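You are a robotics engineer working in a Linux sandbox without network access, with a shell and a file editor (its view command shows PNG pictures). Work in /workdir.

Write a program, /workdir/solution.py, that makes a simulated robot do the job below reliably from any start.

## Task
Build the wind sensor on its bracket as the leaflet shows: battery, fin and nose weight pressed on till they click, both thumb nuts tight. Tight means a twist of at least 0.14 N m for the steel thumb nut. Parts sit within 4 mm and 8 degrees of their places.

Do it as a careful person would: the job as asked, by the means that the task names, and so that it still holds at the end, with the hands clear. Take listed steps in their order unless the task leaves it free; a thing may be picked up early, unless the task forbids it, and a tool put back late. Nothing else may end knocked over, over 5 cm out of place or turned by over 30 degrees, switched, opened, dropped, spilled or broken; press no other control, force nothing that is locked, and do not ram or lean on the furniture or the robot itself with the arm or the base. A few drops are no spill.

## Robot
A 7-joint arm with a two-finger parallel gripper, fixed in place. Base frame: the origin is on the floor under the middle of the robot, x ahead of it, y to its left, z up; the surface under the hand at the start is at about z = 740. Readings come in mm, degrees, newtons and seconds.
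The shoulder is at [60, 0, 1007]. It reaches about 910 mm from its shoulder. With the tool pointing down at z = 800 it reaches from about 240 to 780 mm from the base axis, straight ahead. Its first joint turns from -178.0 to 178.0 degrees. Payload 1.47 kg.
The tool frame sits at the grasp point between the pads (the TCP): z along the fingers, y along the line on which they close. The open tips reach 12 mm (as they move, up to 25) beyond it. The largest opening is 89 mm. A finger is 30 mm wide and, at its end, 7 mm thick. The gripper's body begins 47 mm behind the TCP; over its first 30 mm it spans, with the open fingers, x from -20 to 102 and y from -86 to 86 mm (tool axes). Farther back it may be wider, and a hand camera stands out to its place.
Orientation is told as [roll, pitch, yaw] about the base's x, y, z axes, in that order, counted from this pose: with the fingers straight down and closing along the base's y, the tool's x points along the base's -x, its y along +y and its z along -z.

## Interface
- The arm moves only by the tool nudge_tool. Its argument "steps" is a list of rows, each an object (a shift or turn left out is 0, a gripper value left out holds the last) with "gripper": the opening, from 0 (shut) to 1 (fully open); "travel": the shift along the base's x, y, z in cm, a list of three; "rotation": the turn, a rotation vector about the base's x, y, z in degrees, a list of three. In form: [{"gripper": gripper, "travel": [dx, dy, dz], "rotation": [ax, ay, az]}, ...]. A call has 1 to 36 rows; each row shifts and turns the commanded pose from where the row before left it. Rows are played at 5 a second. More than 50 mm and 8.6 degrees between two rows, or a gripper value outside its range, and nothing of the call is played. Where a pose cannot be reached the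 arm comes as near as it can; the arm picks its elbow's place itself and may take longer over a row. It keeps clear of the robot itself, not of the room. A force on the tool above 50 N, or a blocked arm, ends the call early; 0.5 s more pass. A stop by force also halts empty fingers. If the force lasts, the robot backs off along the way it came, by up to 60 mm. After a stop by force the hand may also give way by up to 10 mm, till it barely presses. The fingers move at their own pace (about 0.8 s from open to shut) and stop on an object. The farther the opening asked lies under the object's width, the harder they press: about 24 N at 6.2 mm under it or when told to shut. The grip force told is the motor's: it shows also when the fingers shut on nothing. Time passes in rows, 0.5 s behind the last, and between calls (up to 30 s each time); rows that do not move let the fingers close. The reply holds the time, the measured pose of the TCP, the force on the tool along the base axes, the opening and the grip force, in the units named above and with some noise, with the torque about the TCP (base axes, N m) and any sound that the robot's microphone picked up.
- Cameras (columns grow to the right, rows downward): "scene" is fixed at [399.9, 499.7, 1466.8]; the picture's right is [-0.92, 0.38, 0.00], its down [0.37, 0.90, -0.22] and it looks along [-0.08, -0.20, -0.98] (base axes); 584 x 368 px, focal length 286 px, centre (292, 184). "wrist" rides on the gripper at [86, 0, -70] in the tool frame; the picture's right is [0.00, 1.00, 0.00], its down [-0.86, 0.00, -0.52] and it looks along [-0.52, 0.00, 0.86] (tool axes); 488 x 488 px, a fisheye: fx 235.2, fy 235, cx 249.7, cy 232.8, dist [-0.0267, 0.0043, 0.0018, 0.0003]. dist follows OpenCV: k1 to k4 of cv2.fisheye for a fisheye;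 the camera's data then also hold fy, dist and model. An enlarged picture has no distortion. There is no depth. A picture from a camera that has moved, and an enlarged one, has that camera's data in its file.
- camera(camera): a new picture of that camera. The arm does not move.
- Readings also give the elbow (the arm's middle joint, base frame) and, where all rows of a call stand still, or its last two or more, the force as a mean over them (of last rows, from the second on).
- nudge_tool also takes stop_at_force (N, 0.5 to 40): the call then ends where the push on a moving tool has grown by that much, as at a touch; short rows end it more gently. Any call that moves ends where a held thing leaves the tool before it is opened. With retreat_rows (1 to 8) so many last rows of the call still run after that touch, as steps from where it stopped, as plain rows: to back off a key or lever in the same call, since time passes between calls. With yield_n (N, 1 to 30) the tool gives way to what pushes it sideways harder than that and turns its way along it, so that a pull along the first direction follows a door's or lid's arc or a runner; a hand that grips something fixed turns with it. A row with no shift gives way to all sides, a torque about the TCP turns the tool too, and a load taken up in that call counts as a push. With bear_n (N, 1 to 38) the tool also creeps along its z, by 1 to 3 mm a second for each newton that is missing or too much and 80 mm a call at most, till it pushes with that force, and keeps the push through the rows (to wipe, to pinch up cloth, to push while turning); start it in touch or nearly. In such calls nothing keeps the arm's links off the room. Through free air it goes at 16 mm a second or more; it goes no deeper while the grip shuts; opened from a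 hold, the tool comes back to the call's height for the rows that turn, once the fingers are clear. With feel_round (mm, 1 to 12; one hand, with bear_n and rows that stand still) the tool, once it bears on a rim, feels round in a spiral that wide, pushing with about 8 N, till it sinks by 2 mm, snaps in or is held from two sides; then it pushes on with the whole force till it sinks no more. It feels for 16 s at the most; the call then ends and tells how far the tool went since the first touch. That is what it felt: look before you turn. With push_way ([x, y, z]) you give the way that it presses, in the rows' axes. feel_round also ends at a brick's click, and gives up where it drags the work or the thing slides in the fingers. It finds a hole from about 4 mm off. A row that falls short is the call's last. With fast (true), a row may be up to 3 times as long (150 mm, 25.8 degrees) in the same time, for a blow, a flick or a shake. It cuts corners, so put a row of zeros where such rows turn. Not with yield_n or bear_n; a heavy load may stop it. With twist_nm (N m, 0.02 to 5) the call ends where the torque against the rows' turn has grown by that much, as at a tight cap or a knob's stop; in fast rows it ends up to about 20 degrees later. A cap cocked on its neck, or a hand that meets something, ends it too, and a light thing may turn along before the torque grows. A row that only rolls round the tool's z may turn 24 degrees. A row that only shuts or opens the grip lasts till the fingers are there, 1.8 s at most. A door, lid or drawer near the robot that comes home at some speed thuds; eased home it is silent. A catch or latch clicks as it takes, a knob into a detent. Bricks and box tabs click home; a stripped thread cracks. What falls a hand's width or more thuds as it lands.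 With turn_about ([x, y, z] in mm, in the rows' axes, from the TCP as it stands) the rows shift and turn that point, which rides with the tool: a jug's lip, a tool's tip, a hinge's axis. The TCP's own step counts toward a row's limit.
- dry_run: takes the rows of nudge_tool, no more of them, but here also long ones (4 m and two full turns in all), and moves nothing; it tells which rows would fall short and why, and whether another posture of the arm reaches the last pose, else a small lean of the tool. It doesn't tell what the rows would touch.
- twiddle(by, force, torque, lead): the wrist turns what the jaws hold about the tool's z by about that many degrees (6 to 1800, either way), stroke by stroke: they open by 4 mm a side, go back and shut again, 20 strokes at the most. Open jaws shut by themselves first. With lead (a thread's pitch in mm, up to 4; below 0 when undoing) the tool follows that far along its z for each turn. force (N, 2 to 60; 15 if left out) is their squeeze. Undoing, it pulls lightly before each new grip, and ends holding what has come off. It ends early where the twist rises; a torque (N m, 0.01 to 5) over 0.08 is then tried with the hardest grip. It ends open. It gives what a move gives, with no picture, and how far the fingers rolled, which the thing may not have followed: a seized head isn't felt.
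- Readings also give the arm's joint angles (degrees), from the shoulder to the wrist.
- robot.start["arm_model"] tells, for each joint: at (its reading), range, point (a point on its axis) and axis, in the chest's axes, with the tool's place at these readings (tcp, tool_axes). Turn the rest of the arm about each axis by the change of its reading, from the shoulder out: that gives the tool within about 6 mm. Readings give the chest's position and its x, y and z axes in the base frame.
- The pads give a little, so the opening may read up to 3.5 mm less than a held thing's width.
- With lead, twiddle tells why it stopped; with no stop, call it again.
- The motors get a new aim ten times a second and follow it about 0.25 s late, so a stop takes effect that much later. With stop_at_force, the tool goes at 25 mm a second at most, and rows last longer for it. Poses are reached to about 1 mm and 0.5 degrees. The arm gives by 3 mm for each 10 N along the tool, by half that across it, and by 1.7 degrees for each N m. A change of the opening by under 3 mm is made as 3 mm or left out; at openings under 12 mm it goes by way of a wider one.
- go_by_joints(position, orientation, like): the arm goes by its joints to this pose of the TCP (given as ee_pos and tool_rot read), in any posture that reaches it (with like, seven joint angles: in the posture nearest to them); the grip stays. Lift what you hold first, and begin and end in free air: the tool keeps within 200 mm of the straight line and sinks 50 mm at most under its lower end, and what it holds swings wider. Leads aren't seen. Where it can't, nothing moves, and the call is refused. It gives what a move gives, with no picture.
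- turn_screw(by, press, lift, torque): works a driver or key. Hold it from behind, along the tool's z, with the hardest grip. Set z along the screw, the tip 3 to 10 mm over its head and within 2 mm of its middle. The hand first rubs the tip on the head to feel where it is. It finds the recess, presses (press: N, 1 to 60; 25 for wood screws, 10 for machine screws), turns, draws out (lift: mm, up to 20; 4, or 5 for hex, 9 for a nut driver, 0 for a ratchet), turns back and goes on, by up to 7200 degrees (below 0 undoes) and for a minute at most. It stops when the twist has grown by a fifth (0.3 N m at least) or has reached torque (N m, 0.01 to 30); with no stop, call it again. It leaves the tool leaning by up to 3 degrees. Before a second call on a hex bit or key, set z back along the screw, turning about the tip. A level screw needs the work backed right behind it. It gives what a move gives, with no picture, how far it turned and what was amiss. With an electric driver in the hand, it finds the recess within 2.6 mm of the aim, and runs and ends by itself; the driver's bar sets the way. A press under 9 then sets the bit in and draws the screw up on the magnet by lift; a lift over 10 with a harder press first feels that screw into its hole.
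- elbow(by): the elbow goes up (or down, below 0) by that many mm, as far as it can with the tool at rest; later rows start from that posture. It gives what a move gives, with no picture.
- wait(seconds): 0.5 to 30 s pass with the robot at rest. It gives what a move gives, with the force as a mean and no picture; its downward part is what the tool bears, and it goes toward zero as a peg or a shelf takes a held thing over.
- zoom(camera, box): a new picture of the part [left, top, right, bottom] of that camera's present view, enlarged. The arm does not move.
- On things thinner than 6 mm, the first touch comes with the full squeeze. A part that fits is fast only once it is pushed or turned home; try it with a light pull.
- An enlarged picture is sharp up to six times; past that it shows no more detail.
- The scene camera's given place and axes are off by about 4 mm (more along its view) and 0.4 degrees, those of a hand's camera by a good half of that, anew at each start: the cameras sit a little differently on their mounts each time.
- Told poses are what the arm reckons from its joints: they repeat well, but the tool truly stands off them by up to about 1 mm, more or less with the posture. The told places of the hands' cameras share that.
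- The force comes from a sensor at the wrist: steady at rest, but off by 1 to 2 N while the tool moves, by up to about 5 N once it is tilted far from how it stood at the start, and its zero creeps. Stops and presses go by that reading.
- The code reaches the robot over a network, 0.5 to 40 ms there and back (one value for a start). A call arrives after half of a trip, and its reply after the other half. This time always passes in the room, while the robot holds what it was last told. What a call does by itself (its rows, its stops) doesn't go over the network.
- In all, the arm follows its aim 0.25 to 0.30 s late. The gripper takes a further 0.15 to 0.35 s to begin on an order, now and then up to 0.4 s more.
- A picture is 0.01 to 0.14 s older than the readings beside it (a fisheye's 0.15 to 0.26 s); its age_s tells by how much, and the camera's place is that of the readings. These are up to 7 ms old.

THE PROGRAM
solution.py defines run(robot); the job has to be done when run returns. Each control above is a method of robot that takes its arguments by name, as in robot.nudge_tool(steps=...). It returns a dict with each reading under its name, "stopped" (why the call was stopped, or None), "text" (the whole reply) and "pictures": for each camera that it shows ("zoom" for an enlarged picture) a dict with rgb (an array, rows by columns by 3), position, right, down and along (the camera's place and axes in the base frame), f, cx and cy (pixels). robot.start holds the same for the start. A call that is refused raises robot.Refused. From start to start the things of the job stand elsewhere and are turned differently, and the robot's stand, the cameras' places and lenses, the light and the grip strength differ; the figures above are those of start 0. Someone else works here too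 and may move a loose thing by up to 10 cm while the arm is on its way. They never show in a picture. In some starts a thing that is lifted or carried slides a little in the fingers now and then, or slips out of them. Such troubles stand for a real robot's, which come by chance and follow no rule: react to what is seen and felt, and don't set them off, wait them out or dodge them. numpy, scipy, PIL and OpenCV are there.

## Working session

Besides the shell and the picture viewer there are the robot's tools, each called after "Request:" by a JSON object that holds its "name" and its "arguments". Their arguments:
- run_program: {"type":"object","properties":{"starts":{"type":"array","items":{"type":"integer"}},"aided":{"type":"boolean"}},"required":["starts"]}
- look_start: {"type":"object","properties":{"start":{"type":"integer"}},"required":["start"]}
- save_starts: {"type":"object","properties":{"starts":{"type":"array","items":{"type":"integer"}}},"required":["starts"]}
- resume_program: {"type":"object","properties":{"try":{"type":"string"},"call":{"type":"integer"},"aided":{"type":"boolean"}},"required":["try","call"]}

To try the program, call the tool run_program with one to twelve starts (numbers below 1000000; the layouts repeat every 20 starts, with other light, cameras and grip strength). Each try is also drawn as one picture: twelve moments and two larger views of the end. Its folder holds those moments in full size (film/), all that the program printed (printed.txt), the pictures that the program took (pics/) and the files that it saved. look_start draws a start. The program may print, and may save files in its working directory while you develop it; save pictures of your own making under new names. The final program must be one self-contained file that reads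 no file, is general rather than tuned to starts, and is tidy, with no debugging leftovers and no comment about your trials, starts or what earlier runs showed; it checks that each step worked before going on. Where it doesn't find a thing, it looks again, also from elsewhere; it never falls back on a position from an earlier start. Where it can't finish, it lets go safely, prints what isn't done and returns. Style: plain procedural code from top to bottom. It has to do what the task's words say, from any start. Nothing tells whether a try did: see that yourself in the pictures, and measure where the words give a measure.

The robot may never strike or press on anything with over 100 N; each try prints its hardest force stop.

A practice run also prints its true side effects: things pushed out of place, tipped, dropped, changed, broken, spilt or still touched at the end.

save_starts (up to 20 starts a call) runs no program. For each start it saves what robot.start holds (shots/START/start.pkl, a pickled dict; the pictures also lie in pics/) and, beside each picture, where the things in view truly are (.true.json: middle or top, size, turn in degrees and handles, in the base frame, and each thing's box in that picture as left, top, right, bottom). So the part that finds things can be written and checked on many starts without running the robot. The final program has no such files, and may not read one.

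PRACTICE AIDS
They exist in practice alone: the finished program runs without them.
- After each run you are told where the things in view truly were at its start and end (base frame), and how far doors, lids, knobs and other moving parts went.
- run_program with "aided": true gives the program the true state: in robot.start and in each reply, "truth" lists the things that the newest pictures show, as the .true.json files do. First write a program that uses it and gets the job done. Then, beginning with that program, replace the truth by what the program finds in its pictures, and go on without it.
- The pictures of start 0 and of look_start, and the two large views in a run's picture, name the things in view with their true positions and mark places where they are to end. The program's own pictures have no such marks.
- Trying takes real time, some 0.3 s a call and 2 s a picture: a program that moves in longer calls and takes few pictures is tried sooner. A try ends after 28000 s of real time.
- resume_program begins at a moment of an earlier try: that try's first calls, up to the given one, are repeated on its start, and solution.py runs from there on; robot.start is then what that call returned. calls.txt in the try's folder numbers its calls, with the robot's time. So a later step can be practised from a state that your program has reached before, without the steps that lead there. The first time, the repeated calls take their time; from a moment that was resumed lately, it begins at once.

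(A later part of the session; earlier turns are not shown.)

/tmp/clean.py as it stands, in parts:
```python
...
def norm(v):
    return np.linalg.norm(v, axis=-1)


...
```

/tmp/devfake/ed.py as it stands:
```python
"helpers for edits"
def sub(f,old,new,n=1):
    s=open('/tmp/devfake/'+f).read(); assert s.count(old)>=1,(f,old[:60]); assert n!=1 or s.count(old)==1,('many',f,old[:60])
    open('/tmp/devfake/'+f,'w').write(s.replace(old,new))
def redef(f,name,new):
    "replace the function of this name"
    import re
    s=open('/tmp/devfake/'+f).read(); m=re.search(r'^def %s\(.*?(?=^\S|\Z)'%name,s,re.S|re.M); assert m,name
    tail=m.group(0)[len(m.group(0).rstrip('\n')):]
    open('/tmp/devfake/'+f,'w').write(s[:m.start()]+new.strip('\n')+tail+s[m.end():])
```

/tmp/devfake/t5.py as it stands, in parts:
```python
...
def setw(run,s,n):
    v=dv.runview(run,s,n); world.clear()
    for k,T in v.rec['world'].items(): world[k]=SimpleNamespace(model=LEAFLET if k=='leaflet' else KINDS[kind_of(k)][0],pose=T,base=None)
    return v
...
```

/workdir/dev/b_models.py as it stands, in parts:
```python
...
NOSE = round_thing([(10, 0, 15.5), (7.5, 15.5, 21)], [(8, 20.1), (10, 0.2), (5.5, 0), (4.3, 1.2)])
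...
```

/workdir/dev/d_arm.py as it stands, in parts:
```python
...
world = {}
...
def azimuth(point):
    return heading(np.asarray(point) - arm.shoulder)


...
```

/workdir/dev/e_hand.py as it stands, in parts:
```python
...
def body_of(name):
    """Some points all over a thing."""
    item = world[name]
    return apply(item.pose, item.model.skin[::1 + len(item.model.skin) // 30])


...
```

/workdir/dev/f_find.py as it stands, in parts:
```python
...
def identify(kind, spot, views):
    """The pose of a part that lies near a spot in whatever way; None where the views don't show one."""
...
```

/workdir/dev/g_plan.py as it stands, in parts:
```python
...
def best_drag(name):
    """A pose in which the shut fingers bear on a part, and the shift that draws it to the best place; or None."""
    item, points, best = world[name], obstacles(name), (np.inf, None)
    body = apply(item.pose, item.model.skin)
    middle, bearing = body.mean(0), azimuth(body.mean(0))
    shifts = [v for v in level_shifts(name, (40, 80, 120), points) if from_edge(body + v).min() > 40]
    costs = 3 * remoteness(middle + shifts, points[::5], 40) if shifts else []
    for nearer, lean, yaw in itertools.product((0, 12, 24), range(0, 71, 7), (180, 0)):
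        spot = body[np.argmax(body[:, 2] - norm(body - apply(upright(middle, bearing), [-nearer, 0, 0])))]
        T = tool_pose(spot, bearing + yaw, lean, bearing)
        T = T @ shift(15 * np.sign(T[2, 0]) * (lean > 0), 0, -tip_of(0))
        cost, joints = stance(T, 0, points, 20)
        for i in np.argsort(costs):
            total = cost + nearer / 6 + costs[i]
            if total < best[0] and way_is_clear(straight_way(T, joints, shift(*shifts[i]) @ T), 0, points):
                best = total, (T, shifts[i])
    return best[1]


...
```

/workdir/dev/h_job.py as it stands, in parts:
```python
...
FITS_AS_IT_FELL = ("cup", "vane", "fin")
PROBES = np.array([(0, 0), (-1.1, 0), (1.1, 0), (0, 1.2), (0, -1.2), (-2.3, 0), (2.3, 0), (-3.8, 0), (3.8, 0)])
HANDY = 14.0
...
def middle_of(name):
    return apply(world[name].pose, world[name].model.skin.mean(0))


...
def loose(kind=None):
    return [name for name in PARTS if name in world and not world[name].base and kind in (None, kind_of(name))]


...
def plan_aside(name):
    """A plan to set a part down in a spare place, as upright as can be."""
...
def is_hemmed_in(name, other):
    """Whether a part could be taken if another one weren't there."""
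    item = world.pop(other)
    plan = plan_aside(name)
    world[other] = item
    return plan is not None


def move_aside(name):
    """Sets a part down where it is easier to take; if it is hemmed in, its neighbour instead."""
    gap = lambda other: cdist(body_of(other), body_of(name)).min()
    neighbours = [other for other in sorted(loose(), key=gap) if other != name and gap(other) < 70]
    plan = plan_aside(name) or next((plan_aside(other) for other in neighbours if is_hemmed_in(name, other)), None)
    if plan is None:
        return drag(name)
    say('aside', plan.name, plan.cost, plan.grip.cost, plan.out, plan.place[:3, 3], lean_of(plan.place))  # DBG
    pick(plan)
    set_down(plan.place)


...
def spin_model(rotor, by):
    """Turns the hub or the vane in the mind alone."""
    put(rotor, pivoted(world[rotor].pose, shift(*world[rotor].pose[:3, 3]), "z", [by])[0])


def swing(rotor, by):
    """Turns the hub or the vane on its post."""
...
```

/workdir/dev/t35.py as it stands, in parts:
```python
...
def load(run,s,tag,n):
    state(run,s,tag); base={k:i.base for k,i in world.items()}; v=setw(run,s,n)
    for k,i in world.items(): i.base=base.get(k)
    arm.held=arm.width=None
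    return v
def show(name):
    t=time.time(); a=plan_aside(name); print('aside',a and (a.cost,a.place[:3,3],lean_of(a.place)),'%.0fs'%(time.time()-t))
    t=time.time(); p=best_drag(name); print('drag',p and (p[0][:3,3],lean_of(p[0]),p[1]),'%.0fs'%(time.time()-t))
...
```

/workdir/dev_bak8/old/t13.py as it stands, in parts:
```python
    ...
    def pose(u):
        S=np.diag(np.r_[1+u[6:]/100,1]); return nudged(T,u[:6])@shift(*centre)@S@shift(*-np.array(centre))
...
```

View /workdir/pics/vw.png

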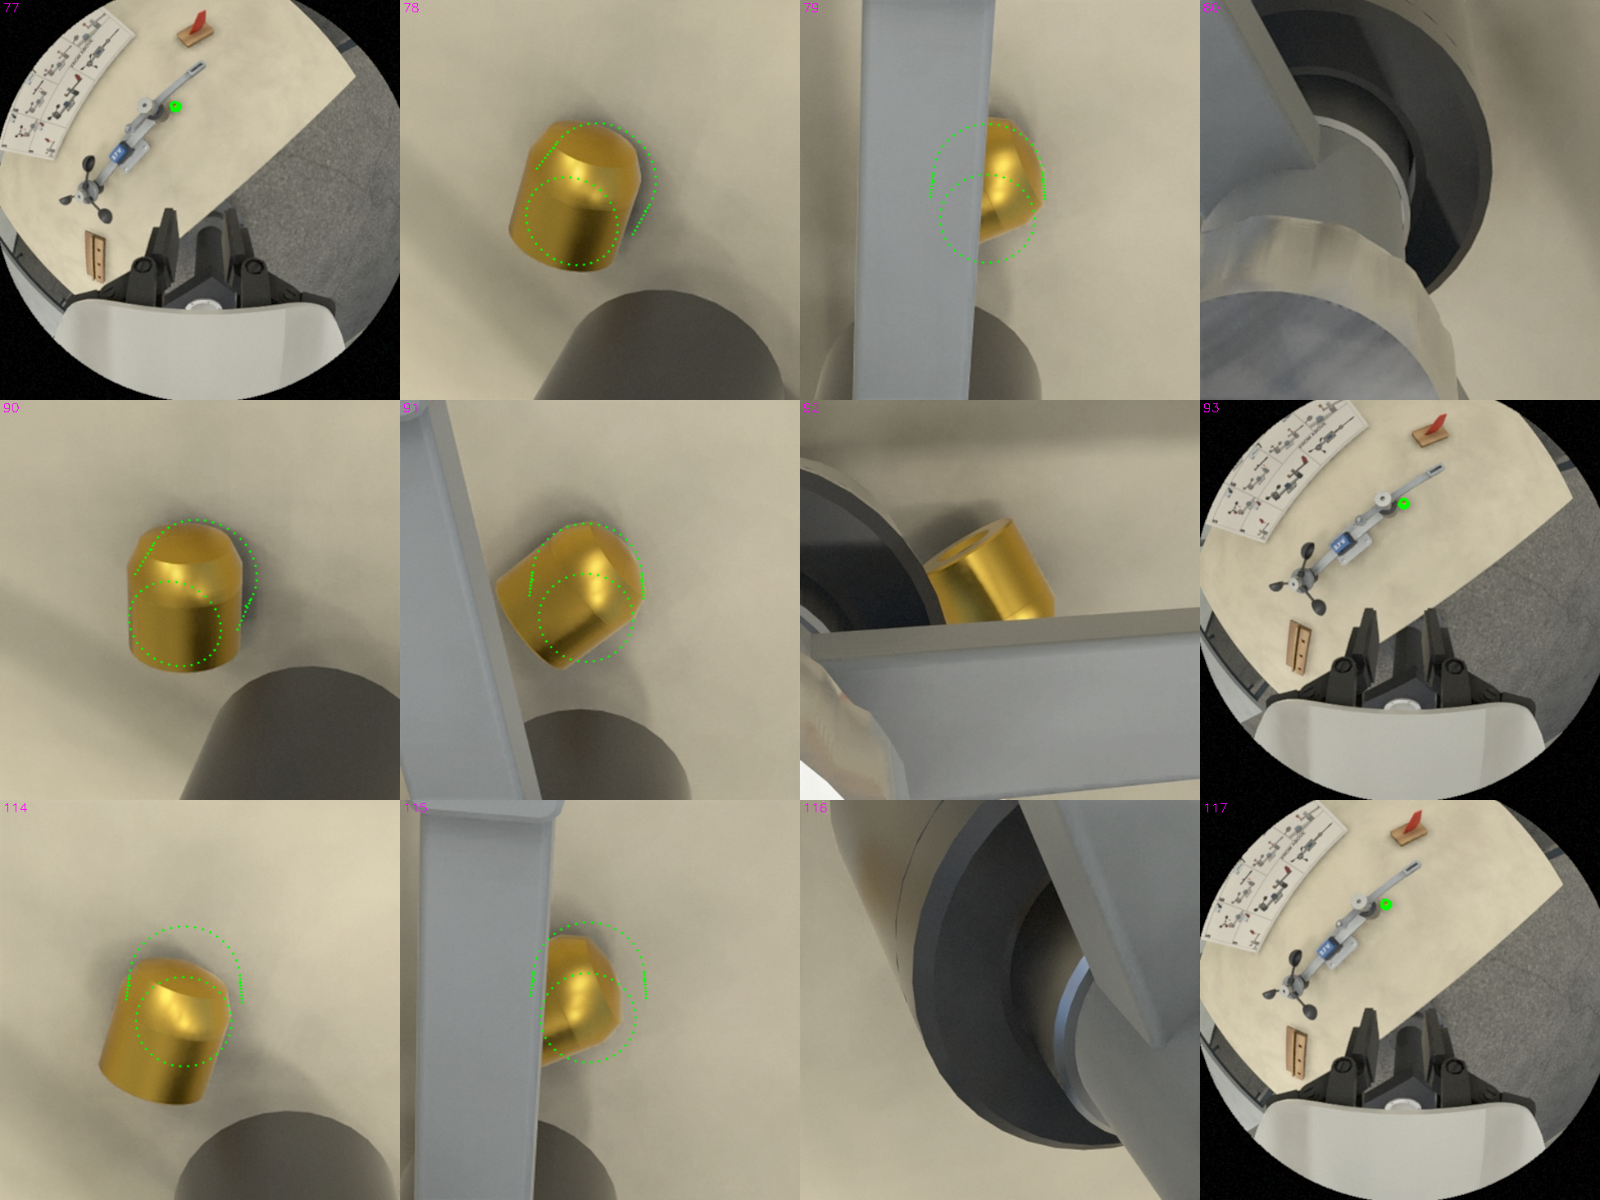

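```bash
cd /workdir/dev; cat > p1.py <<'E'
from ed import *
sub('h_job.py','''def move_aside(name):
    """Sets a part down where it is easier to take; if it is hemmed in, its neighbour instead."""
    gap = lambda other: cdist(body_of(other), body_of(name)).min()
    neighbours = [other for other in sorted(loose(), key=gap) if other != name and gap(other) < 70]
    plan = plan_aside(name) or next((plan_aside(other) for other in neighbours if is_hemmed_in(name, other)), None)
    if plan is None:
''','''def uncover(name):
    """Turns the hub or the vane off a part that lies under it, if that helps; gives a plan to set it aside, or None."""
    for rotor, swings in (("vane", (60, -60, 120, -120, 180)), ("hub", (30, -30, 60))):
        is_near = rotor in world and world[rotor].base and norm(middle_of(name) - world[rotor].pose[:3, 3]) < 220
        for by in swings if is_near else []:
            spin_model(rotor, by)
            plan = plan_aside(name)
            spin_model(rotor, -by)
            if plan:
                swing(rotor, by)
                return plan
    return None


def move_aside(name):
    """Sets a part down where it is easier to take; if it is hemmed in, its neighbour instead."""
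    gap = lambda other: cdist(body_of(other), body_of(name)).min()
    neighbours = [other for other in sorted(loose(), key=gap) if other != name and gap(other) < 70]
    plan = plan_aside(name) or next((plan_aside(other) for other in neighbours if is_hemmed_in(name, other)), None)
    plan = plan or uncover(name)
    if plan is None:
''')
sub('g_plan.py','''    middle, bearing = body.mean(0), azimuth(body.mean(0))
''','''    middle = body.mean(0)
''')
sub('g_plan.py','''    for nearer, lean, yaw in itertools.product((0, 12, 24), range(0, 71, 7), (180, 0)):
''','''    for nearer, lean, yaw, aside in itertools.product((0, 12, 24), range(0, 71, 7), (180, 0), range(-90, 91, 30)):
        bearing = azimuth(middle) + aside
''')
sub('h_job.py','''PROBES = np.array([(0, 0), (-1.1, 0), (1.1, 0), (0, 1.2), (0, -1.2), (-2.3, 0), (2.3, 0), (-3.8, 0), (3.8, 0)])''',
'''PROBES = np.array([(0, 0), (-1.1, 0), (1.1, 0), (0, 1.2), (0, -1.2)]
                  + [(side * x, 0) for x in (2.3, 3.6, 4.9) for side in (-1, 1)])''')
E
python3 p1.py; cat > t42.py <<'E'
from t35 import *
load('052',198,'10',78); vs=[setw('052',198,n) for n in (78,79,80)]; load('052',198,'10',78); del world['nose']
T=identify('nose',np.array([559.98,-381.22,752]),vs); world['nose']=SimpleNamespace(model=NOSE,pose=T,base=None); print(middle_of('nose'),T[:3,2])
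show('nose')
for by in (60,-60,120,-120,180):
    spin_model('vane',by); print(by); show('nose'); spin_model('vane',-by)
E
OMP_NUM_THREADS=1 python3 t42.py
```

```text
identify nose 78 [ 559.98 -381.22  752.  ] 0.61 0.96 0.96 0.61 0.95 0.96 0.52 0.64 0.69 0.54 0.59 0.96 0.73 0.61 0.96 0.75 0.83 0.58
identified 0.96 95 [ 571.6  -378.27  747.83] [ 0.98  0.2  -0.01]
[ 561.6  -383.15  747.67] [-0.9  -0.44 -0.01]
aside None 1s
drag (array([ 538.65, -393.4 ,  779.58]), np.float64(117.00000000000003), array([-103.92,   60.  ,    0.  ])) 5s
60
aside None 1s
drag (array([ 547.57, -401.66,  779.27]), np.float64(124.00000000000003), array([-103.92,   60.  ,    0.  ])) 6s
-60
aside None 1s
drag (array([ 543.93, -406.41,  775.58]), np.float64(110.0), array([-103.92,   60.  ,    0.  ])) 5s
120
aside None 1s
drag (array([ 547.57, -401.66,  779.27]), np.float64(124.00000000000003), array([-103.92,   60.  ,    0.  ])) 5s
-120
aside None 1s
drag (array([ 547.57, -401.66,  779.27]), np.float64(124.00000000000003), array([-120.,    0.,    0.])) 5s
180
aside None 1s
drag (array([ 547.57, -401.66,  779.27]), np.float64(124.00000000000003), array([-103.92,   60.  ,    0.  ])) 6s
```

```bash
cd /workdir/dev; ls; wc -l *.py | tail -60; cat build.sh final.sh
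```

```text
a_geom.py
b_models.py
base.py
br.pkl
build.sh
c_fit.py
cal0.pkl
chaos.py
d_arm.py
dbg.py
dv.py
e_hand.py
ed.py
f1.txt
f2.txt
f_find.py
fake.py
final.sh
finlog.py
g_plan.py
gr.py
h_job.py
lay.py
leaf.pkl
lg.sh
lostcases.pkl
mont.py
obs7.pkl
off.py
old
p1.py
p7.pkl
pf.py
raw.sh
res.sh
rf.py
st.py
sv.py
sw.py
t1.py
t10.py
t11.py
t12.py
t13.py
t14.py
t15.py
t16.py
t17.py
t18.py
t19.py
t2.py
t20.py
t21.py
t22.py
t23.py
t24.py
t25.py
t26.py
t27.py
t28.py
t29.py
t3.py
t30.py
t31.py
t32.py
t33.py
t34.py
t35.py
t36.py
t37.py
t38.py
t39.py
t4.py
t40.py
t41.py
t42.py
t43.py
t44.py
t45.py
t5.py
t6.py
t7.py
t8.py
t9.py
top.py
tri.py
unused.py
vw.py
x1.py
x2.py
x3.py
x4.py
    39 p1.py
    34 pf.py
    33 rf.py
    13 st.py
    16 sv.py
    21 sw.py
    20 t1.py
    16 t10.py
    14 t11.py
    16 t12.py
    12 t13.py
     6 t14.py
    15 t15.py
     5 t16.py
     9 t17.py
    37 t18.py
    22 t19.py
     8 t2.py
    10 t20.py
    12 t21.py
     3 t22.py
    23 t23.py
    14 t24.py
    13 t25.py
     9 t26.py
    14 t27.py
    14 t28.py
    14 t29.py
     7 t3.py
    14 t30.py
    13 t31.py
    13 t32.py
    34 t33.py
    17 t34.py
    22 t35.py
    12 t36.py
    11 t37.py
    18 t38.py
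    12 t39.py
     6 t4.py
    12 t40.py
    10 t41.py
     6 t42.py
    26 t43.py
    26 t44.py
    16 t45.py
    18 t5.py
     6 t6.py
    19 t7.py
    11 t8.py
     5 t9.py
    15 top.py
    21 tri.py
    16 unused.py
    14 vw.py
    38 x1.py
     6 x2.py
    21 x3.py
     5 x4.py
  3709 total
#!/bin/bash
cd /workdir/dev
for f in $(ls [a-m]_*.py) dbg.py "$@"; do grep -v '^from [a-m]_[a-z]* import \*' $f; echo; echo; done > ../solution.py
python3 -m py_compile ../solution.py
#!/bin/bash
# final.sh [target] : the clean single file
cd /workdir/dev
for f in $(ls [a-m]_*.py); do grep -v '^from [a-m]_[a-z]* import \*' $f | grep -v '# DBG$'; echo; echo; done | python3 -c "import sys; sys.stdout.write(sys.stdin.read().rstrip()+'\n')" > ${1:-../solution.py}
python3 -m py_compile ${1:-../solution.py}
```

```bash
cd /workdir/dev; cat h_job.py
```

```text
from g_plan import *
# ---------------------------------------------------------------- the leaflet's steps

def post(x, z):
    return [(x - 20, 0, z), (x + 20, 0, z), (x, 20, z), (x, -20, z), (x, 0, z + 51)]


def stage(kind, base, seat, entry, rests_at, focus, dip=0.0):
    """One part's place on its base. It starts to go in at entry mm over its seat, and sinks to rests_at unforced.

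    focus holds the points of the base to look at before it goes in; the base may dip by some mm at a touch.
    """
    return SimpleNamespace(kind=kind, base=base, seat=seat, entry=entry, rests_at=rests_at, focus=focus, dip=dip,
                           name=None, fast=False, done=False)


HOLDER = [(x, y, 43 + 12 * (x * y > 0)) for x in (-24, 24) for y in (-17, 17)]
LOW_POST, TALL_POST = post(-120, 56), post(120, 90)
NOSE_PIN = [(-66, -13, 0), (-66, 13, 26), (-38, 13, 0), (-38, -13, 26)]
FIN_SLOT = [(85, -12, 0), (85, 12, 16), (135, 12, 0), (135, -12, 16)]
STEPS = [stage("battery", "bracket", shift(z=42), 14, 9, HOLDER),
         stage("bearing", "bracket", shift(-120, 0, 46), 60, 0, LOW_POST),
         stage("bearing", "bracket", shift(120, 0, 80), 60, 0, TALL_POST),
         stage("hub", "bracket", shift(*AXLES["hub"]), 38, 0, LOW_POST),
         *[stage("cup", "hub", socket, 11, 0, None) for socket in SOCKETS],
         stage("vane", "bracket", shift(*AXLES["vane"]), 38, 0, TALL_POST),
         stage("nut", "bracket", shift(-120, 0, 97), 9, 6, LOW_POST),
         stage("nut", "bracket", shift(120, 0, 131), 9, 6, TALL_POST),
         stage("nose", "vane", shift(-52, 0, 12), 12.5, 3, NOSE_PIN),
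         stage("fin", "vane", shift(110, 0, 16), 12, 3.5, FIN_SLOT, 8)]
PARTS = ["battery", "bearing 1", "bearing 2", "hub", "cup 1", "cup 2", "cup 3", "vane", "nut 1", "nut 2", "nose", "fin"]
FITS_AS_IT_FELL = ("cup", "vane", "fin")
PROBES = np.array([(0, 0), (-1.1, 0), (1.1, 0), (0, 1.2), (0, -1.2)]
                  + [(side * x, 0) for x in (2.3, 3.6, 4.9) for side in (-1, 1)])
HANDY = 14.0
TRIES = 12
lost = {}


def seat_of(todo):
    return world[todo.base].pose @ todo.seat


def loaded_seat(todo):
    """The seat as it stands under a push: the vane has play on its post and dips at its tail."""
    if not todo.dip:
        return seat_of(todo)
    base = world[todo.base].pose
    return upright(apply(base, [0, 0, 14]), yaw_of(base)) @ turn(y=2) @ shift(z=-14) @ todo.seat @ turn(y=1)


# ---------------------------------------------------------------- finding the bracket and the parts

def go_round(middle, distance, *names):
    """Takes the camera to one side of a point after the other; first to those with a good sight of the named thing."""
    sides, bearing = list(np.array([180, 80, 280, 20, 130, 230, 330]) + chance.uniform(-15, 15)), azimuth(middle)
    leans = [(lean, bearing) for lean in (0, 15, 30, 45)]
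    if abs(bearing) > 90:
        leans += [(lean, bearing + 55 * np.sign(bearing)) for lean in (45, 60)]
    for share in (0.7, 0.3, 0.0):
        for side, far, lean in itertools.product(sides, (1, 1.4), leans):
            T = looking_at(middle, bearing + side, far * distance, *lean)
            if (side in sides and (not names or in_sight(body_of(names[0]), T, *names) >= share)
                    and stance(T, arm.opening, obstacles())[0] < 4):
                sides.remove(side)
                travel(T)
                yield


def middle_of(name):
    return apply(world[name].pose, world[name].model.skin.mean(0))


def locate_bracket():
    """Finds the bracket and the leaflet behind it, and learns from the bracket how the camera sits."""
    world.clear()
    arm.mount, start = np.eye(4), azimuth(arm.pose[:3, 3])
    if not (find(["bracket"], 0.6 * start) or find(["bracket"], -0.6 * start)):
        raise Trouble("the bracket isn't to be seen")
    bracket, found = world["bracket"], []
    bracket.pose = upright((*bracket.pose[:2, 3], TABLE), yaw_of(bracket.pose))
    for by in (0, -25, 25, -50, 50):
        chart = wide_look(overlook(azimuth(apply(bracket.pose, [0, 300, 0])) + by, 540, 370, 35))
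        found += [leaflet_pose(chart)] if chart else []
        if found and found[-1][0] > 0.35:
            break
    score, pose = max(found, key=lambda pair: pair[0], default=(0, None))
    say('leaflet', score)  # DBG
    if score > 0.1:
        world["leaflet"] = SimpleNamespace(model=LEAFLET, pose=pose, base=None)
    sides = itertools.islice(go_round(apply(bracket.pose, [0, 0, 70]), 230), 4)
    views = [snap(apply(bracket.pose, focus), 7) for _ in sides for focus in (HOLDER, LOW_POST, TALL_POST)]
    if len(views) < 6:
        raise Trouble("the bracket can't be seen from enough sides")
    arm.mount, bracket.pose = calibrate(BRACKET, bracket.pose, views)
    say('mount', offset(np.eye(4), arm.mount), bracket.pose[:3, 3], yaw_of(bracket.pose), len(views))  # DBG
    if fit(BRACKET, bracket.pose, views, STANDING, 1).support < 0.75:
        raise Trouble("what was taken for the bracket doesn't look like it from near by")


def loose(kind=None):
    return [name for name in PARTS if name in world and not world[name].base and kind in (None, kind_of(name))]


def forget(name):
    lost[name] = world.pop(name).pose[:3, 3]
    if name == "fin":
        world.pop("fin stand", None)


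def examine(name, spot):
    """Looks at a spot from three sides; tells whether the part lies there."""
    model = KINDS[kind_of(name)][0]
    middle = model.skin.mean(0)
    size = norm(model.skin - middle).max()
    world[name] = item = SimpleNamespace(model=model, pose=shift(*spot - middle), base=None)
    try:
        views = [snap(spot, 1.2 * size + 15) for _ in itertools.islice(go_round(spot, 150 + size, name), 3)]
    finally:
        del world[name]
    item.pose = identify(kind_of(name), spot, views) if len(views) > 1 else None
    if item.pose is not None:
        world[name] = item
        del lost[name]
    return name in world


def find_again(name):
    """Looks for a part that was lost; it may have fallen, or have been moved with its stand."""
    checked = []
    for T in overlooks(azimuth(lost[name])):
        chart = wide_look(T)
        if chart:
            survey(chart, STANDS)
        for spot in patches(chart, kind_of(name), lost[name])[:2] if chart else []:
            if sum(norm(spot - other) < 40 for other in checked) < 2:
                checked.append(spot)
                if examine(name, spot):
                    return


def check_up_on(names):
    """Looks from two sides whether these loose parts lie as noted; forgets those that don't."""
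    for name in names:
        views = [picture_of(name, 20) for _ in itertools.islice(go_round(middle_of(name), 170, name), 2)]
        if not measure_on_table(name, views or [picture_of(name, 20)]):
            forget(name)


def missing_parts():
    return [name for name in PARTS if name not in world]


def find_parts():
    """Looks for the parts whose places aren't known; one that was lost may have fallen over."""
    if unseen := [name for name in missing_parts() if name not in lost]:
        find(unseen + STANDS, azimuth(world["bracket"].pose[:3, 3]))
        lost.update({name: world["bracket"].pose[:3, 3] for name in unseen if name not in world})
        check_up_on([name for name in unseen if name in world and (name == "fin" or world[name].support < 0.76)])
    for name in missing_parts():
        find_again(name)
    if missing_parts():
        raise Trouble("not to be seen: " + ", ".join(missing_parts()))


# ---------------------------------------------------------------- moving parts about

def pick(plan):
    name, grip, before = plan.name, plan.grip, world[plan.name].pose
    item = world[name]
    tried[name, id(grip)] += 1
    hover(name, grip)
    hidden = in_sight(body_of(name), arm.pose, name) < 0.6
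    if hidden or not measure_on_table(name, [picture_of(name, 18 if name == "fin" else 6)]):
        hidden = True
        check_up_on([name])
    if name not in world:
        raise Trouble(f"the {name} is no longer where it was")
    moved = cdist(apply(item.pose, item.model.skin[::5]), apply(before, item.model.skin)).min(1).max()
    if moved > 8 or item.pose[:3, 2] @ before[:3, 2] < 0.9 or not postures(item.pose @ grip.tool, 0.999):
        raise Trouble(f"the {name} doesn't lie as it seemed to")
    if hidden:
        hover(name, grip)
    take_hold(name, grip)
    start_carrying(name, grip)
    if stand := stand_under(name):
        stand.pose = arm.pose @ arm.in_hand @ inverse(FIN.rests[0])
    if plan.out.any() and feel_to(shift(*plan.out + 2 * UP) @ arm.aim, 8, 4) > 3:
        let_go()
        raise Trouble(f"the {name} is caught")
    go_straight(shift(z=20) @ arm.aim, 7)
    measure_in_hand()


def set_down(place, height=15.0):
    """Brings the held part to this height over a place, and lowers it by feel."""
    name, item = arm.held, world[arm.held]
    on_table = shift(z=TABLE + item.model.rests[rest_of(item.model, place)][2, 3] - place[2, 3]) @ place
    travel(shift(z=height) @ place @ inverse(arm.in_hand))
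    find_in_hand()
    if feel_to(shift(z=9) @ place @ inverse(arm.in_hand), 4, 4) < 3:
        feel_to(shift(z=-3) @ on_table @ inverse(arm.in_hand), 3, 1.5)
    let_go()
    item.pose = on_table
    if not measure_on_table(name, [picture_of(name)]):
        forget(name)
        raise Trouble(f"the {name} didn't stay as it was set down")


def is_caught():
    """Draws the held part straight up if it touches something; tells whether it won't come."""
    touches = clearance(arm.pose, arm.joints, arm.opening, obstacles(), arm.held) < 3
    return touches and feel_to(shift(z=65) @ arm.aim, 8, 4) > 58


def free_the_hand():
    """After a mishap: sets down what is held, as upright as can be, or notes that it is gone."""
    name = arm.held
    was_seen = name and find_in_hand()
    if name and (arm.opening < 1.5 or is_caught()):
        let_go()
        forget(name)
    elif name:
        points, height = obstacles(), 15 if was_seen else 70
        for rest, rise in itertools.product([*range(len(world[name].model.rests)), None], (1, 6, 12, 25)):
            places = spare_places(name, rest, rise)
            costs = [stance(place @ inverse(arm.in_hand), arm.opening + 10, points, height)[0] for place in places]
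            if min(costs, default=np.inf) < np.inf:
                return set_down(places[int(np.argmin(costs))], height)
        raise Trouble(f"there is no way to set the {name} down")
    elif arm.width is not None:
        let_go()


def plan_aside(name):
    """A plan to set a part down in a spare place, as upright as can be."""
    plan = None
    if not has_fallen(name):
        places = spare_places(name, 0, 1)
        plan = best_grip(name, places, "plain", HANDY) or best_grip(name, places, "fine")
    for rest in range(len(world[name].model.rests)):
        plan = plan or best_grip(name, spare_places(name, rest, 6), "fallen")
    return plan


def drag(name):
    """Draws a part that no grip suits to a better place, with the shut fingers bearing on it."""
    plan = best_drag(name)
    if plan is None:
        forget(name)
        raise Trouble(f"there is no way to take the {name}")
    T, v = plan
    say('drag', name, T[:3, 3], lean_of(T), v)  # DBG
    set_grip(0)
    travel(shift(z=20) @ T)
    feel_to(shift(z=-4) @ T, 3)
    bear_along(between(arm.aim, shift(*v) @ arm.aim, 4), 4)
    feel_to(shift(z=30) @ arm.aim, 15, 8)
    set_grip(30)
    put(name, shift(*v) @ world[name].pose)
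    forget(name)
    raise Trouble(f"the {name} had to be dragged, and has to be found anew")


def is_hemmed_in(name, other):
    """Whether a part could be taken if another one weren't there."""
    item = world.pop(other)
    plan = plan_aside(name)
    world[other] = item
    return plan is not None


def uncover(name):
    """Turns the hub or the vane off a part that lies under it, if that helps; gives a plan to set it aside, or None."""
    for rotor, swings in (("vane", (60, -60, 120, -120, 180)), ("hub", (30, -30, 60))):
        is_near = rotor in world and world[rotor].base and norm(middle_of(name) - world[rotor].pose[:3, 3]) < 220
        for by in swings if is_near else []:
            spin_model(rotor, by)
            plan = plan_aside(name)
            spin_model(rotor, -by)
            if plan:
                swing(rotor, by)
                return plan
    return None


def move_aside(name):
    """Sets a part down where it is easier to take; if it is hemmed in, its neighbour instead."""
    gap = lambda other: cdist(body_of(other), body_of(name)).min()
    neighbours = [other for other in sorted(loose(), key=gap) if other != name and gap(other) < 70]
    plan = plan_aside(name) or next((plan_aside(other) for other in neighbours if is_hemmed_in(name, other)), None)
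    plan = plan or uncover(name)
    if plan is None:
        return drag(name)
    say('aside', plan.name, plan.cost, plan.grip.cost, plan.out, plan.place[:3, 3], lean_of(plan.place))  # DBG
    pick(plan)
    set_down(plan.place)


def is_in_the_way(name):
    """Whether a part would be hard to get at once the steps before its own are done."""
    item, kind, poses = world[name], kind_of(name), {"bracket": world["bracket"].pose}
    gap = cdist(apply(item.pose, item.model.skin[::9])[:, :2], apply(poses["bracket"], SENSOR.skin)[:, :2]).min()
    if kind == "fin" or gap > 80:
        return False
    stand_ins = {}
    for i, each in enumerate(STEPS[:max(i for i, each in enumerate(STEPS) if each.kind == kind)]):
        poses[each.kind] = poses[each.base] @ each.seat
        model = ROTOR if (each.kind, kind) == ("hub", "cup") else KINDS[each.kind][0]
        stand_ins[i] = SimpleNamespace(model=model, pose=poses[each.kind])
    world.update(stand_ins)
    plan = best_grip(name, [shift(z=5) @ item.pose], "fallen" if has_fallen(name) else "plain", HANDY)
    for key in stand_ins:
        del world[key]
    return plan is None


def make_room():
    """Stands fallen parts up again, and draws out those that the sensor would come to overhang."""
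    find_parts()
    for name in loose():
        item = world[name]
        for _ in range(4):
            if item.pose is getattr(item, "at_hand", None):
                break
            if has_fallen(name) and kind_of(name) not in FITS_AS_IT_FELL or is_in_the_way(name):
                move_aside(name)
            else:
                item.at_hand = item.pose


# ---------------------------------------------------------------- turning the hub and the vane

def spin_model(rotor, by):
    """Turns the hub or the vane in the mind alone."""
    put(rotor, pivoted(world[rotor].pose, shift(*world[rotor].pose[:3, 3]), "z", [by])[0])


def swing(rotor, by):
    """Turns the hub or the vane on its post."""
    cups = riders_of("hub") if rotor == "hub" else []
    if rotor == "vane":
        holds = [("vane", pinch((x, 0, 2), yaw, lean, 11.8))
                 for x in (45, 70) for yaw in (0, 180) for lean in range(-30, 31, 10)]
    else:
        holds = [(cup, pinch((12, 0, 3), yaw, lean, 11.2)) for cup in cups for yaw in (0, 180) for lean in (0, -10, 10)]
    axis, best = shift(*world[rotor].pose[:3, 3]), (np.inf,)
    angles = np.linspace(0, by, int(abs(by) / 6) + 2)[1:]
    for name, grip in holds or [("hub", grip) for grip in grips_for("hub", "plain")[:72]]:
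        T = world[name].pose @ grip.tool
        cost, joints = stance(T, grip.opening, obstacles(name))
        way = way_through(T, joints, pivoted(T, axis, "z", angles)) if cost + grip.cost < best[0] else None
        if way_is_clear(way, grip.opening, obstacles(rotor, *riders_of(rotor))):
            cost += grip.cost + stance(way[-1][0], grip.opening, obstacles(rotor, *riders_of(rotor)))[0]
            best = min(best, (cost, name, grip), key=lambda entry: entry[0])
    if best[0] == np.inf:
        if abs(by) < 30:
            raise Trouble(f"there is no way to turn the {rotor}")
        swing(rotor, by / 2)
        return swing(rotor, by / 2)
    _, name, grip = best
    say('swing', rotor, by, name, best[0])  # DBG
    hover(name, grip)
    if not measure_base(rotor):
        look_over(rotor)
        raise Trouble(f"the {rotor} didn't stand as it seemed to")
    take_hold(name, grip)
    if name in cups:
        bear_down(6, 5)
    start = arm.pose
    stopped = play(pivoted(arm.aim, axis, "z", angles))["stopped"]
    spin_model(rotor, rotvec(arm.pose @ inverse(start))[2])
    let_go()
    if not measure_base(rotor):
        look_over(rotor)
    if stopped:
        raise Trouble(f"the {rotor} didn't turn as it should")


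def look_over(base, focus=None):
    """Measures the bracket, the hub or the vane from farther off, from one side after the other until it is seen."""
    middle = apply(world[base].pose, np.mean(focus or [(0, 0, 14)], 0))
    if not any(measure_base(base, focus, i > 0) for i, _ in enumerate(go_round(middle, 190))):
        raise Trouble(f"the {base} isn't seen where it should be")


def square_up(rotor):
    """Turns the hub or the vane to stand as the leaflet draws it."""
    look_over(rotor)
    for _ in range(3):
        by = wrap(yaw_of(world["bracket"].pose) - yaw_of(world[rotor].pose), world[rotor].model.symmetry)
        if abs(by) > 2:
            swing(rotor, by)


# ---------------------------------------------------------------- fitting a part

def plan_step(todo):
    """The cheapest plan for a step: which part, which grip, and how far its base is turned first."""
    swings = {"hub": range(-165, 181, 15), "vane": range(-150, 181, 30)}.get(todo.base, [0])
    toll = {"hub": 1.0, "vane": 6.0}.get(todo.base, 0.0)
    best, limit = None, np.inf
    for by, name in itertools.product(sorted(swings, key=abs), loose(todo.kind)):
        fallen, extra = has_fallen(name), (toll + abs(by) / 150) * (by != 0)
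        if fallen and todo.kind not in FITS_AS_IT_FELL:
            continue
        spin_model(todo.base, by) if by else None
        places = spun(loaded_seat(todo), 30 if fallen and todo.kind == "vane" else world[name].model.symmetry)
        most = limit - extra if fallen or todo.kind == "fin" else min(limit - extra, HANDY)
        can_press = todo.kind != "fin" or square_grip(name, loaded_seat(todo))
        plan = can_press and best_grip(name, places, "fallen" if fallen else "fit", most, todo.entry + todo.dip + 14)
        if plan:
            plan.by, plan.spin = by, inverse(loaded_seat(todo)) @ plan.place
            best, limit = plan, plan.cost + extra
        spin_model(todo.base, -by) if by else None
    return best


def height_over(todo):
    return offset(loaded_seat(todo), arm.pose @ arm.in_hand)[2]


def rise_to(todo, height):
    go_straight(shift(*loaded_seat(todo)[:3, 2] * (height - height_over(todo))) @ arm.aim, 6)


def probe(todo, over):
    """Lowers the held part gently along the poses over(height); tells whether it went in.

    Where the hand sinks deeper than the part can, the part has given way in the fingers and is measured anew.
    """
    go_straight(over(todo.entry + todo.dip + 2.5))
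    feel_to(over(todo.entry - 6), 3, 1)
    if height_over(todo) < todo.entry - 5:
        feel_to(over(todo.rests_at - 2), 4, 2.5)
    say('felt', offset(over(0) @ arm.in_hand, arm.pose @ arm.in_hand), np.subtract(arm.reply['wrist_force'], arm.idle_force))  # DBG
    stalls = 2 * (todo.dip > 0 and height_over(todo) > todo.entry - 3)
    while height_over(todo) > todo.rests_at + 1.2 and stalls < 2:
        before = height_over(todo)
        bear_down(4 + 2 * stalls, 6, yield_n=1)
        stalls += height_over(todo) > before - 0.7
        say('borne', offset(over(0) @ arm.in_hand, arm.pose @ arm.in_hand), np.subtract(arm.reply['wrist_force'], arm.idle_force))  # DBG
    if height_over(todo) < -2.5:
        find_in_hand()
        say('gave way', height_over(todo))  # DBG
    return height_over(todo) < todo.rests_at + 1.7 + todo.dip / 8


def lower_into(todo, spin):
    """Brings the held part over its seat and lowers it until it rests there."""
    def over(height, x=0.0, y=0.0):
        return loaded_seat(todo) @ shift(x, y) @ spin @ shift(z=height) @ inverse(arm.in_hand)

    top = todo.entry + todo.dip
    for scatter in (0, 0.3, 0.6):
        travel(over(top + 14))
        measure_in_hand()
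        if not measure_base(todo.base, todo.focus):
            look_over(todo.base, todo.focus)
            travel(over(top + 14))
            measure_in_hand()
        go_straight(over(top + 5), 8)
        measure_in_hand()
        way = straight_way(arm.pose, arm.joints, over(0))
        if (not way or clearance(*way[-1], arm.opening, obstacles()) < -0.5
                or todo.kind == "nut" and norm(apply(arm.in_hand, [0, 0, 9.5])[:2]) > 1.5):
            raise Trouble(f"the {arm.held} sits too awkwardly in the hand")
        for x, y in PROBES[:None if todo.kind == "fin" else 1] + chance.normal(0, scatter, 2):
            if probe(todo, functools.partial(over, x=x, y=y)):
                carry_along()
                world[arm.held].base, arm.held = todo.base, None
                return
            rise_to(todo, top + 4)
    raise Trouble(f"the {arm.held} doesn't go in")


def bring_part(todo):
    make_room()
    for _ in range(3):
        if plan := plan_step(todo):
            break
        move_aside(loose(todo.kind)[0])
    else:
        raise Trouble(f"there is no way to bring the {todo.kind} to its place")
    say('plan', plan.name, plan.cost, plan.grip.cost, plan.by, plan.out)  # DBG
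    if plan.by:
        swing(todo.base, plan.by)
    pick(plan)
    todo.name, todo.fast, arm.clicks = plan.name, False, 0
    lower_into(todo, plan.spin)


def square_grip(name, pose):
    """The best grip with which to press or turn a part at this pose; None where there is none."""
    points, best = obstacles(name), (np.inf, None)
    for grip in grips_for(kind_of(name), "square"):
        if grip.cost < min(best[0], 8.5):
            cost = grip.cost + stance(pose @ grip.tool, grip.opening, points)[0]
            best = min(best, (cost, grip), key=lambda entry: entry[0])
    return best[1]


def take_again(todo):
    """Takes hold of a part that is on its base, as squarely as can be."""
    name = todo.name
    grip = square_grip(name, world[name].pose)
    if grip is None:
        raise Trouble(f"there is no way to take hold of the {name} again")
    hover(name, grip)
    if todo.kind != "fin":
        measure(name, [picture_of(name)], LOOSE)
    take_hold(name, grip)
    return grip


def twiddle(way):
    """Turns the nut in the fingers, down the thread or back; tells whether the turning came to a stop."""
    for _ in range(5):
        reply = note(arm.robot.twiddle(by=1800 * way, force=15, torque=0.22 if way > 0 else 1.0, lead=way))
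        arm.aim = arm.pose
        say('twiddle', reply['stopped'], reply.get('fingers rolled'), arm.pose[2, 3] - TABLE, reply['moment'])  # DBG
        if reply["stopped"]:
            return way < 0 or "torque" in reply["stopped"]
    return False


def seat_again(todo):
    """Lifts a part that sits badly and lowers it anew. One that withstands a light pull is left in."""
    item, grip = world[todo.name], take_again(todo)
    start = arm.aim
    start_carrying(todo.name, grip)
    if todo.kind == "nut" and todo.fast:
        todo.fast = not twiddle(-1)
        set_grip(0)
    if feel_to(shift(z=8 + 0.07 * norm(todo.seat[:2, 3]) * (todo.base != "bracket")) @ arm.aim, 6, 1) > 4:
        go_straight(start)
        arm.held, arm.clicks = None, 1
        return
    item.base, todo.fast, arm.clicks = None, False, 0
    rise_to(todo, todo.entry + todo.dip + 6)
    measure_in_hand()
    lower_into(todo, inverse(seat_of(todo)) @ nearest_seat(todo))


def is_held_squarely(todo):
    """Whether the hand can turn or press a part as it holds it: from above, and the fin low down over its tongue."""
    pads = apply(inverse(arm.in_hand), [0, 0, 10])
    if todo.kind == "fin" and not (arm.width < 10 and abs(pads[0]) < 8 and pads[2] < 42):
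        return False
    return arm.pose[2, 2] < (-0.998 if todo.kind == "nut" else -0.74)


def make_fast(todo):
    """Screws a nut tight, or presses a part till it clicks; tells whether that came about."""
    if todo.rests_at == 0:
        return True
    start = arm.pose
    if not is_held_squarely(todo):
        if todo.kind == "nut":
            note(arm.robot.twiddle(by=170, force=15, lead=1))
            arm.aim = arm.pose
        else:
            bear_down(5, 5)
        let_go()
        if todo.base != "bracket":
            check_seat(todo)
        take_again(todo)
        start = loaded_seat(todo) @ inverse(seat_of(todo)) @ arm.pose
    if todo.kind == "nut":
        return twiddle(1)
    for force in (6, 13, 20, 26, 32):
        if not arm.clicks:
            bear_down(force, at=shift(z=arm.pose[2, 3] - start[2, 3]) @ start)
    return arm.clicks > 0


def check_seat(todo):
    """Looks whether the part that was just let go of is still in its place."""
    put(todo.name, nearest_seat(todo))
    if todo.base != "bracket":
        look_over(todo.base, todo.focus)
    if not (measure_base(todo.name) if todo.name in AXLES else measure(todo.name, [picture_of(todo.name)], LOOSE)):
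        raise Trouble(f"the {todo.name} isn't seen in its place")


def nearest_seat(todo):
    """Of the poses in which a part is rightly seated, the one nearest to its own."""
    item = world[todo.name]
    seats = spun(seat_of(todo), 1 if todo.kind == "vane" else item.model.symmetry)
    return min(seats, key=lambda T: norm(offset(T, item.pose)[3:]))


def sits_right(todo):
    off = inverse(seat_of(todo)) @ world[todo.name].pose
    say('sits', todo.name, off[:3, 3], lean_of(off))  # DBG
    return todo.fast and norm(off[:2, 3]) < 3.5 and off[2, 3] < 3 and lean_of(off) < 9


def is_at_seat(todo):
    """Looks at a seat from two sides; tells whether its part is there, however it sits."""
    name, seat, views = todo.name, seat_of(todo), []
    item = world.setdefault(name, SimpleNamespace(model=KINDS[todo.kind][0], pose=seat))
    item.base = None
    for _ in itertools.islice(go_round(apply(seat, item.model.skin.mean(0)), 170), 2):
        measure_base(todo.base, todo.focus)
        if not (name in AXLES and measure_base(name, any_way=True)):
            put(name, nearest_seat(todo))
        views.append(picture_of(name, 16))
    seat = nearest_seat(todo)
    yaws, tilts = range(-21, 22, 3) if name == "vane" else [0], (-10, 0, 10)
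    guesses = [seat @ shift(z=z) @ turn(z=yaw) @ turn(x, y) for z, yaw, x, y
               in itertools.product(range(0, int(todo.entry) + 9, 4), yaws, tilts, tilts)]
    others = others_than(name)
    fits = [fit(item.model, item.pose, views, LOOSE, 3, others), search(item.model, guesses, views, LOOSE, 2.5, others)]
    found = refine(item.model, max(fits, key=lambda each: each.support), views, others)
    say('review', name, views[0].n, offset(seat, found.pose), found.support)  # DBG
    if is_convincing(todo.kind, found, views, name):
        item.pose, item.base = found.pose, todo.base
        lost.pop(name, None)
    else:
        lost.setdefault(name, world.pop(name).pose[:3, 3])
    return name in world


def fit_part(todo):
    """Does one step of the leaflet, or what is left of it."""
    todo.done = False
    if todo.name in lost and norm(lost[todo.name] - seat_of(todo)[:3, 3]) > 90:
        find_again(todo.name)
    if todo.name and (todo.name in loose() or not is_at_seat(todo)):
        find_parts()
        todo.name = None
    if not todo.name:
        bring_part(todo)
    elif sits_right(todo):
        todo.done = True
        return
    else:
        seat_again(todo)
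    todo.fast = make_fast(todo)
    let_go()
    check_seat(todo)
    todo.done = sits_right(todo)
    if not todo.done:
        raise Trouble(f"the {todo.name} doesn't seem to sit right")


def persist(action, *arguments):
    """Tries an action several times, putting things right in between."""
    mishap = None
    for tries_left in range(TRIES - 1, -1, -1):
        try:
            free_the_hand()
            if mishap is not None:
                check_up_on([name for name in loose() if norm((middle_of(name) - mishap)[:2]) < 150])
            return action(*arguments)
        except (Trouble, ValueError, arm.robot.Refused) as trouble:
            print(f"{action.__name__}: {trouble}")
            say('TROUBLE', trouble)  # DBG
            mishap = arm.pose[:3, 3]
            if not tries_left:
                raise


def withdraw():
    """Leaves the hand empty and clear of the work, as far as that can be done."""
    with contextlib.suppress(Trouble, arm.robot.Refused):
        free_the_hand()
    with contextlib.suppress(Trouble, arm.robot.Refused):
        if arm.held:
            feel_to(shift(z=TABLE - arm.pose[2, 3]) @ arm.aim, 3, 4)
            let_go()
        travel(overlook(azimuth(arm.pose[:3, 3])))


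def run(robot):
    learn_arm(robot)
    arm.robot = Logged(robot)  # DBG
    try:
        persist(locate_bracket)
        persist(find_parts)
        build()
        print("The wind sensor is built.")
    except Exception as trouble:
        import traceback; traceback.print_exc(file=arm.robot.f)  # DBG
        undone = [todo.kind for todo in STEPS if not todo.done] or ["squaring up the hub and the vane"]
        print(f"Given up: {trouble}. Not done: {', '.join(undone)}.")
    withdraw()


def build():
    for todo in STEPS:
        if [id(s) for s in STEPS].index(id(todo)) < globals().get("FIRST", 0): continue  # DBG
        checkpoint(str([id(s) for s in STEPS].index(id(todo))))  # DBG
        if todo.kind == "vane":
            persist(square_up, "hub")
        persist(fit_part, todo)
    checkpoint('e')  # DBG
    for todo in STEPS:
        if todo.kind == "cup":
            persist(fit_part, todo)
    persist(square_up, "hub")
    persist(square_up, "vane")
```

```bash
cd /workdir/dev; cp -r /workdir/dev /workdir/dev_bak9; ./build.sh; time OMP_NUM_THREADS=1 python3 fake.py '[10]' | tail -20; ./final.sh /tmp/clean.py; python3 unused.py /tmp/clean.py; awk 'length>120' /tmp/clean.py | wc -l; wc -l /tmp/clean.py; grep -c DBG ../solution.py
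```

```text
10 56s aside cup 2 2 1 [656 126 749] 90|aside nut 2 12 7 [500 620 741] 0|<nut 2 e185 z239>|<nut 2 e185 z239>|battery 5 1 0|bearing 1 2 0 0|bearing 2 4 2 0|hub 0 0 0|cup 2 1 0 0|cup 1 2 0 -30|swing hub -30 cup 2 3|cup 3 2 0 -120|swing hub -120 cup 1 3|swing hub 30 cup 1 3|vane 4 3 0|<vane e127 z309>|<vane e220 z310>|nut 1 1 0 0|aside nut 2 4 3 [180 560 741] 0|nut 2 5 5 0|nose 4 3 0|<nose e206 z242>|<nose e206 z242>|fin 17 12 0|<fin e235 z230>
unused top ['run']
twice ['FIN', 'BOWL', 'CUP']
0
2369 /tmp/clean.py
24
real	0m57.265s
user	0m56.885s
sys	0m0.270s
```

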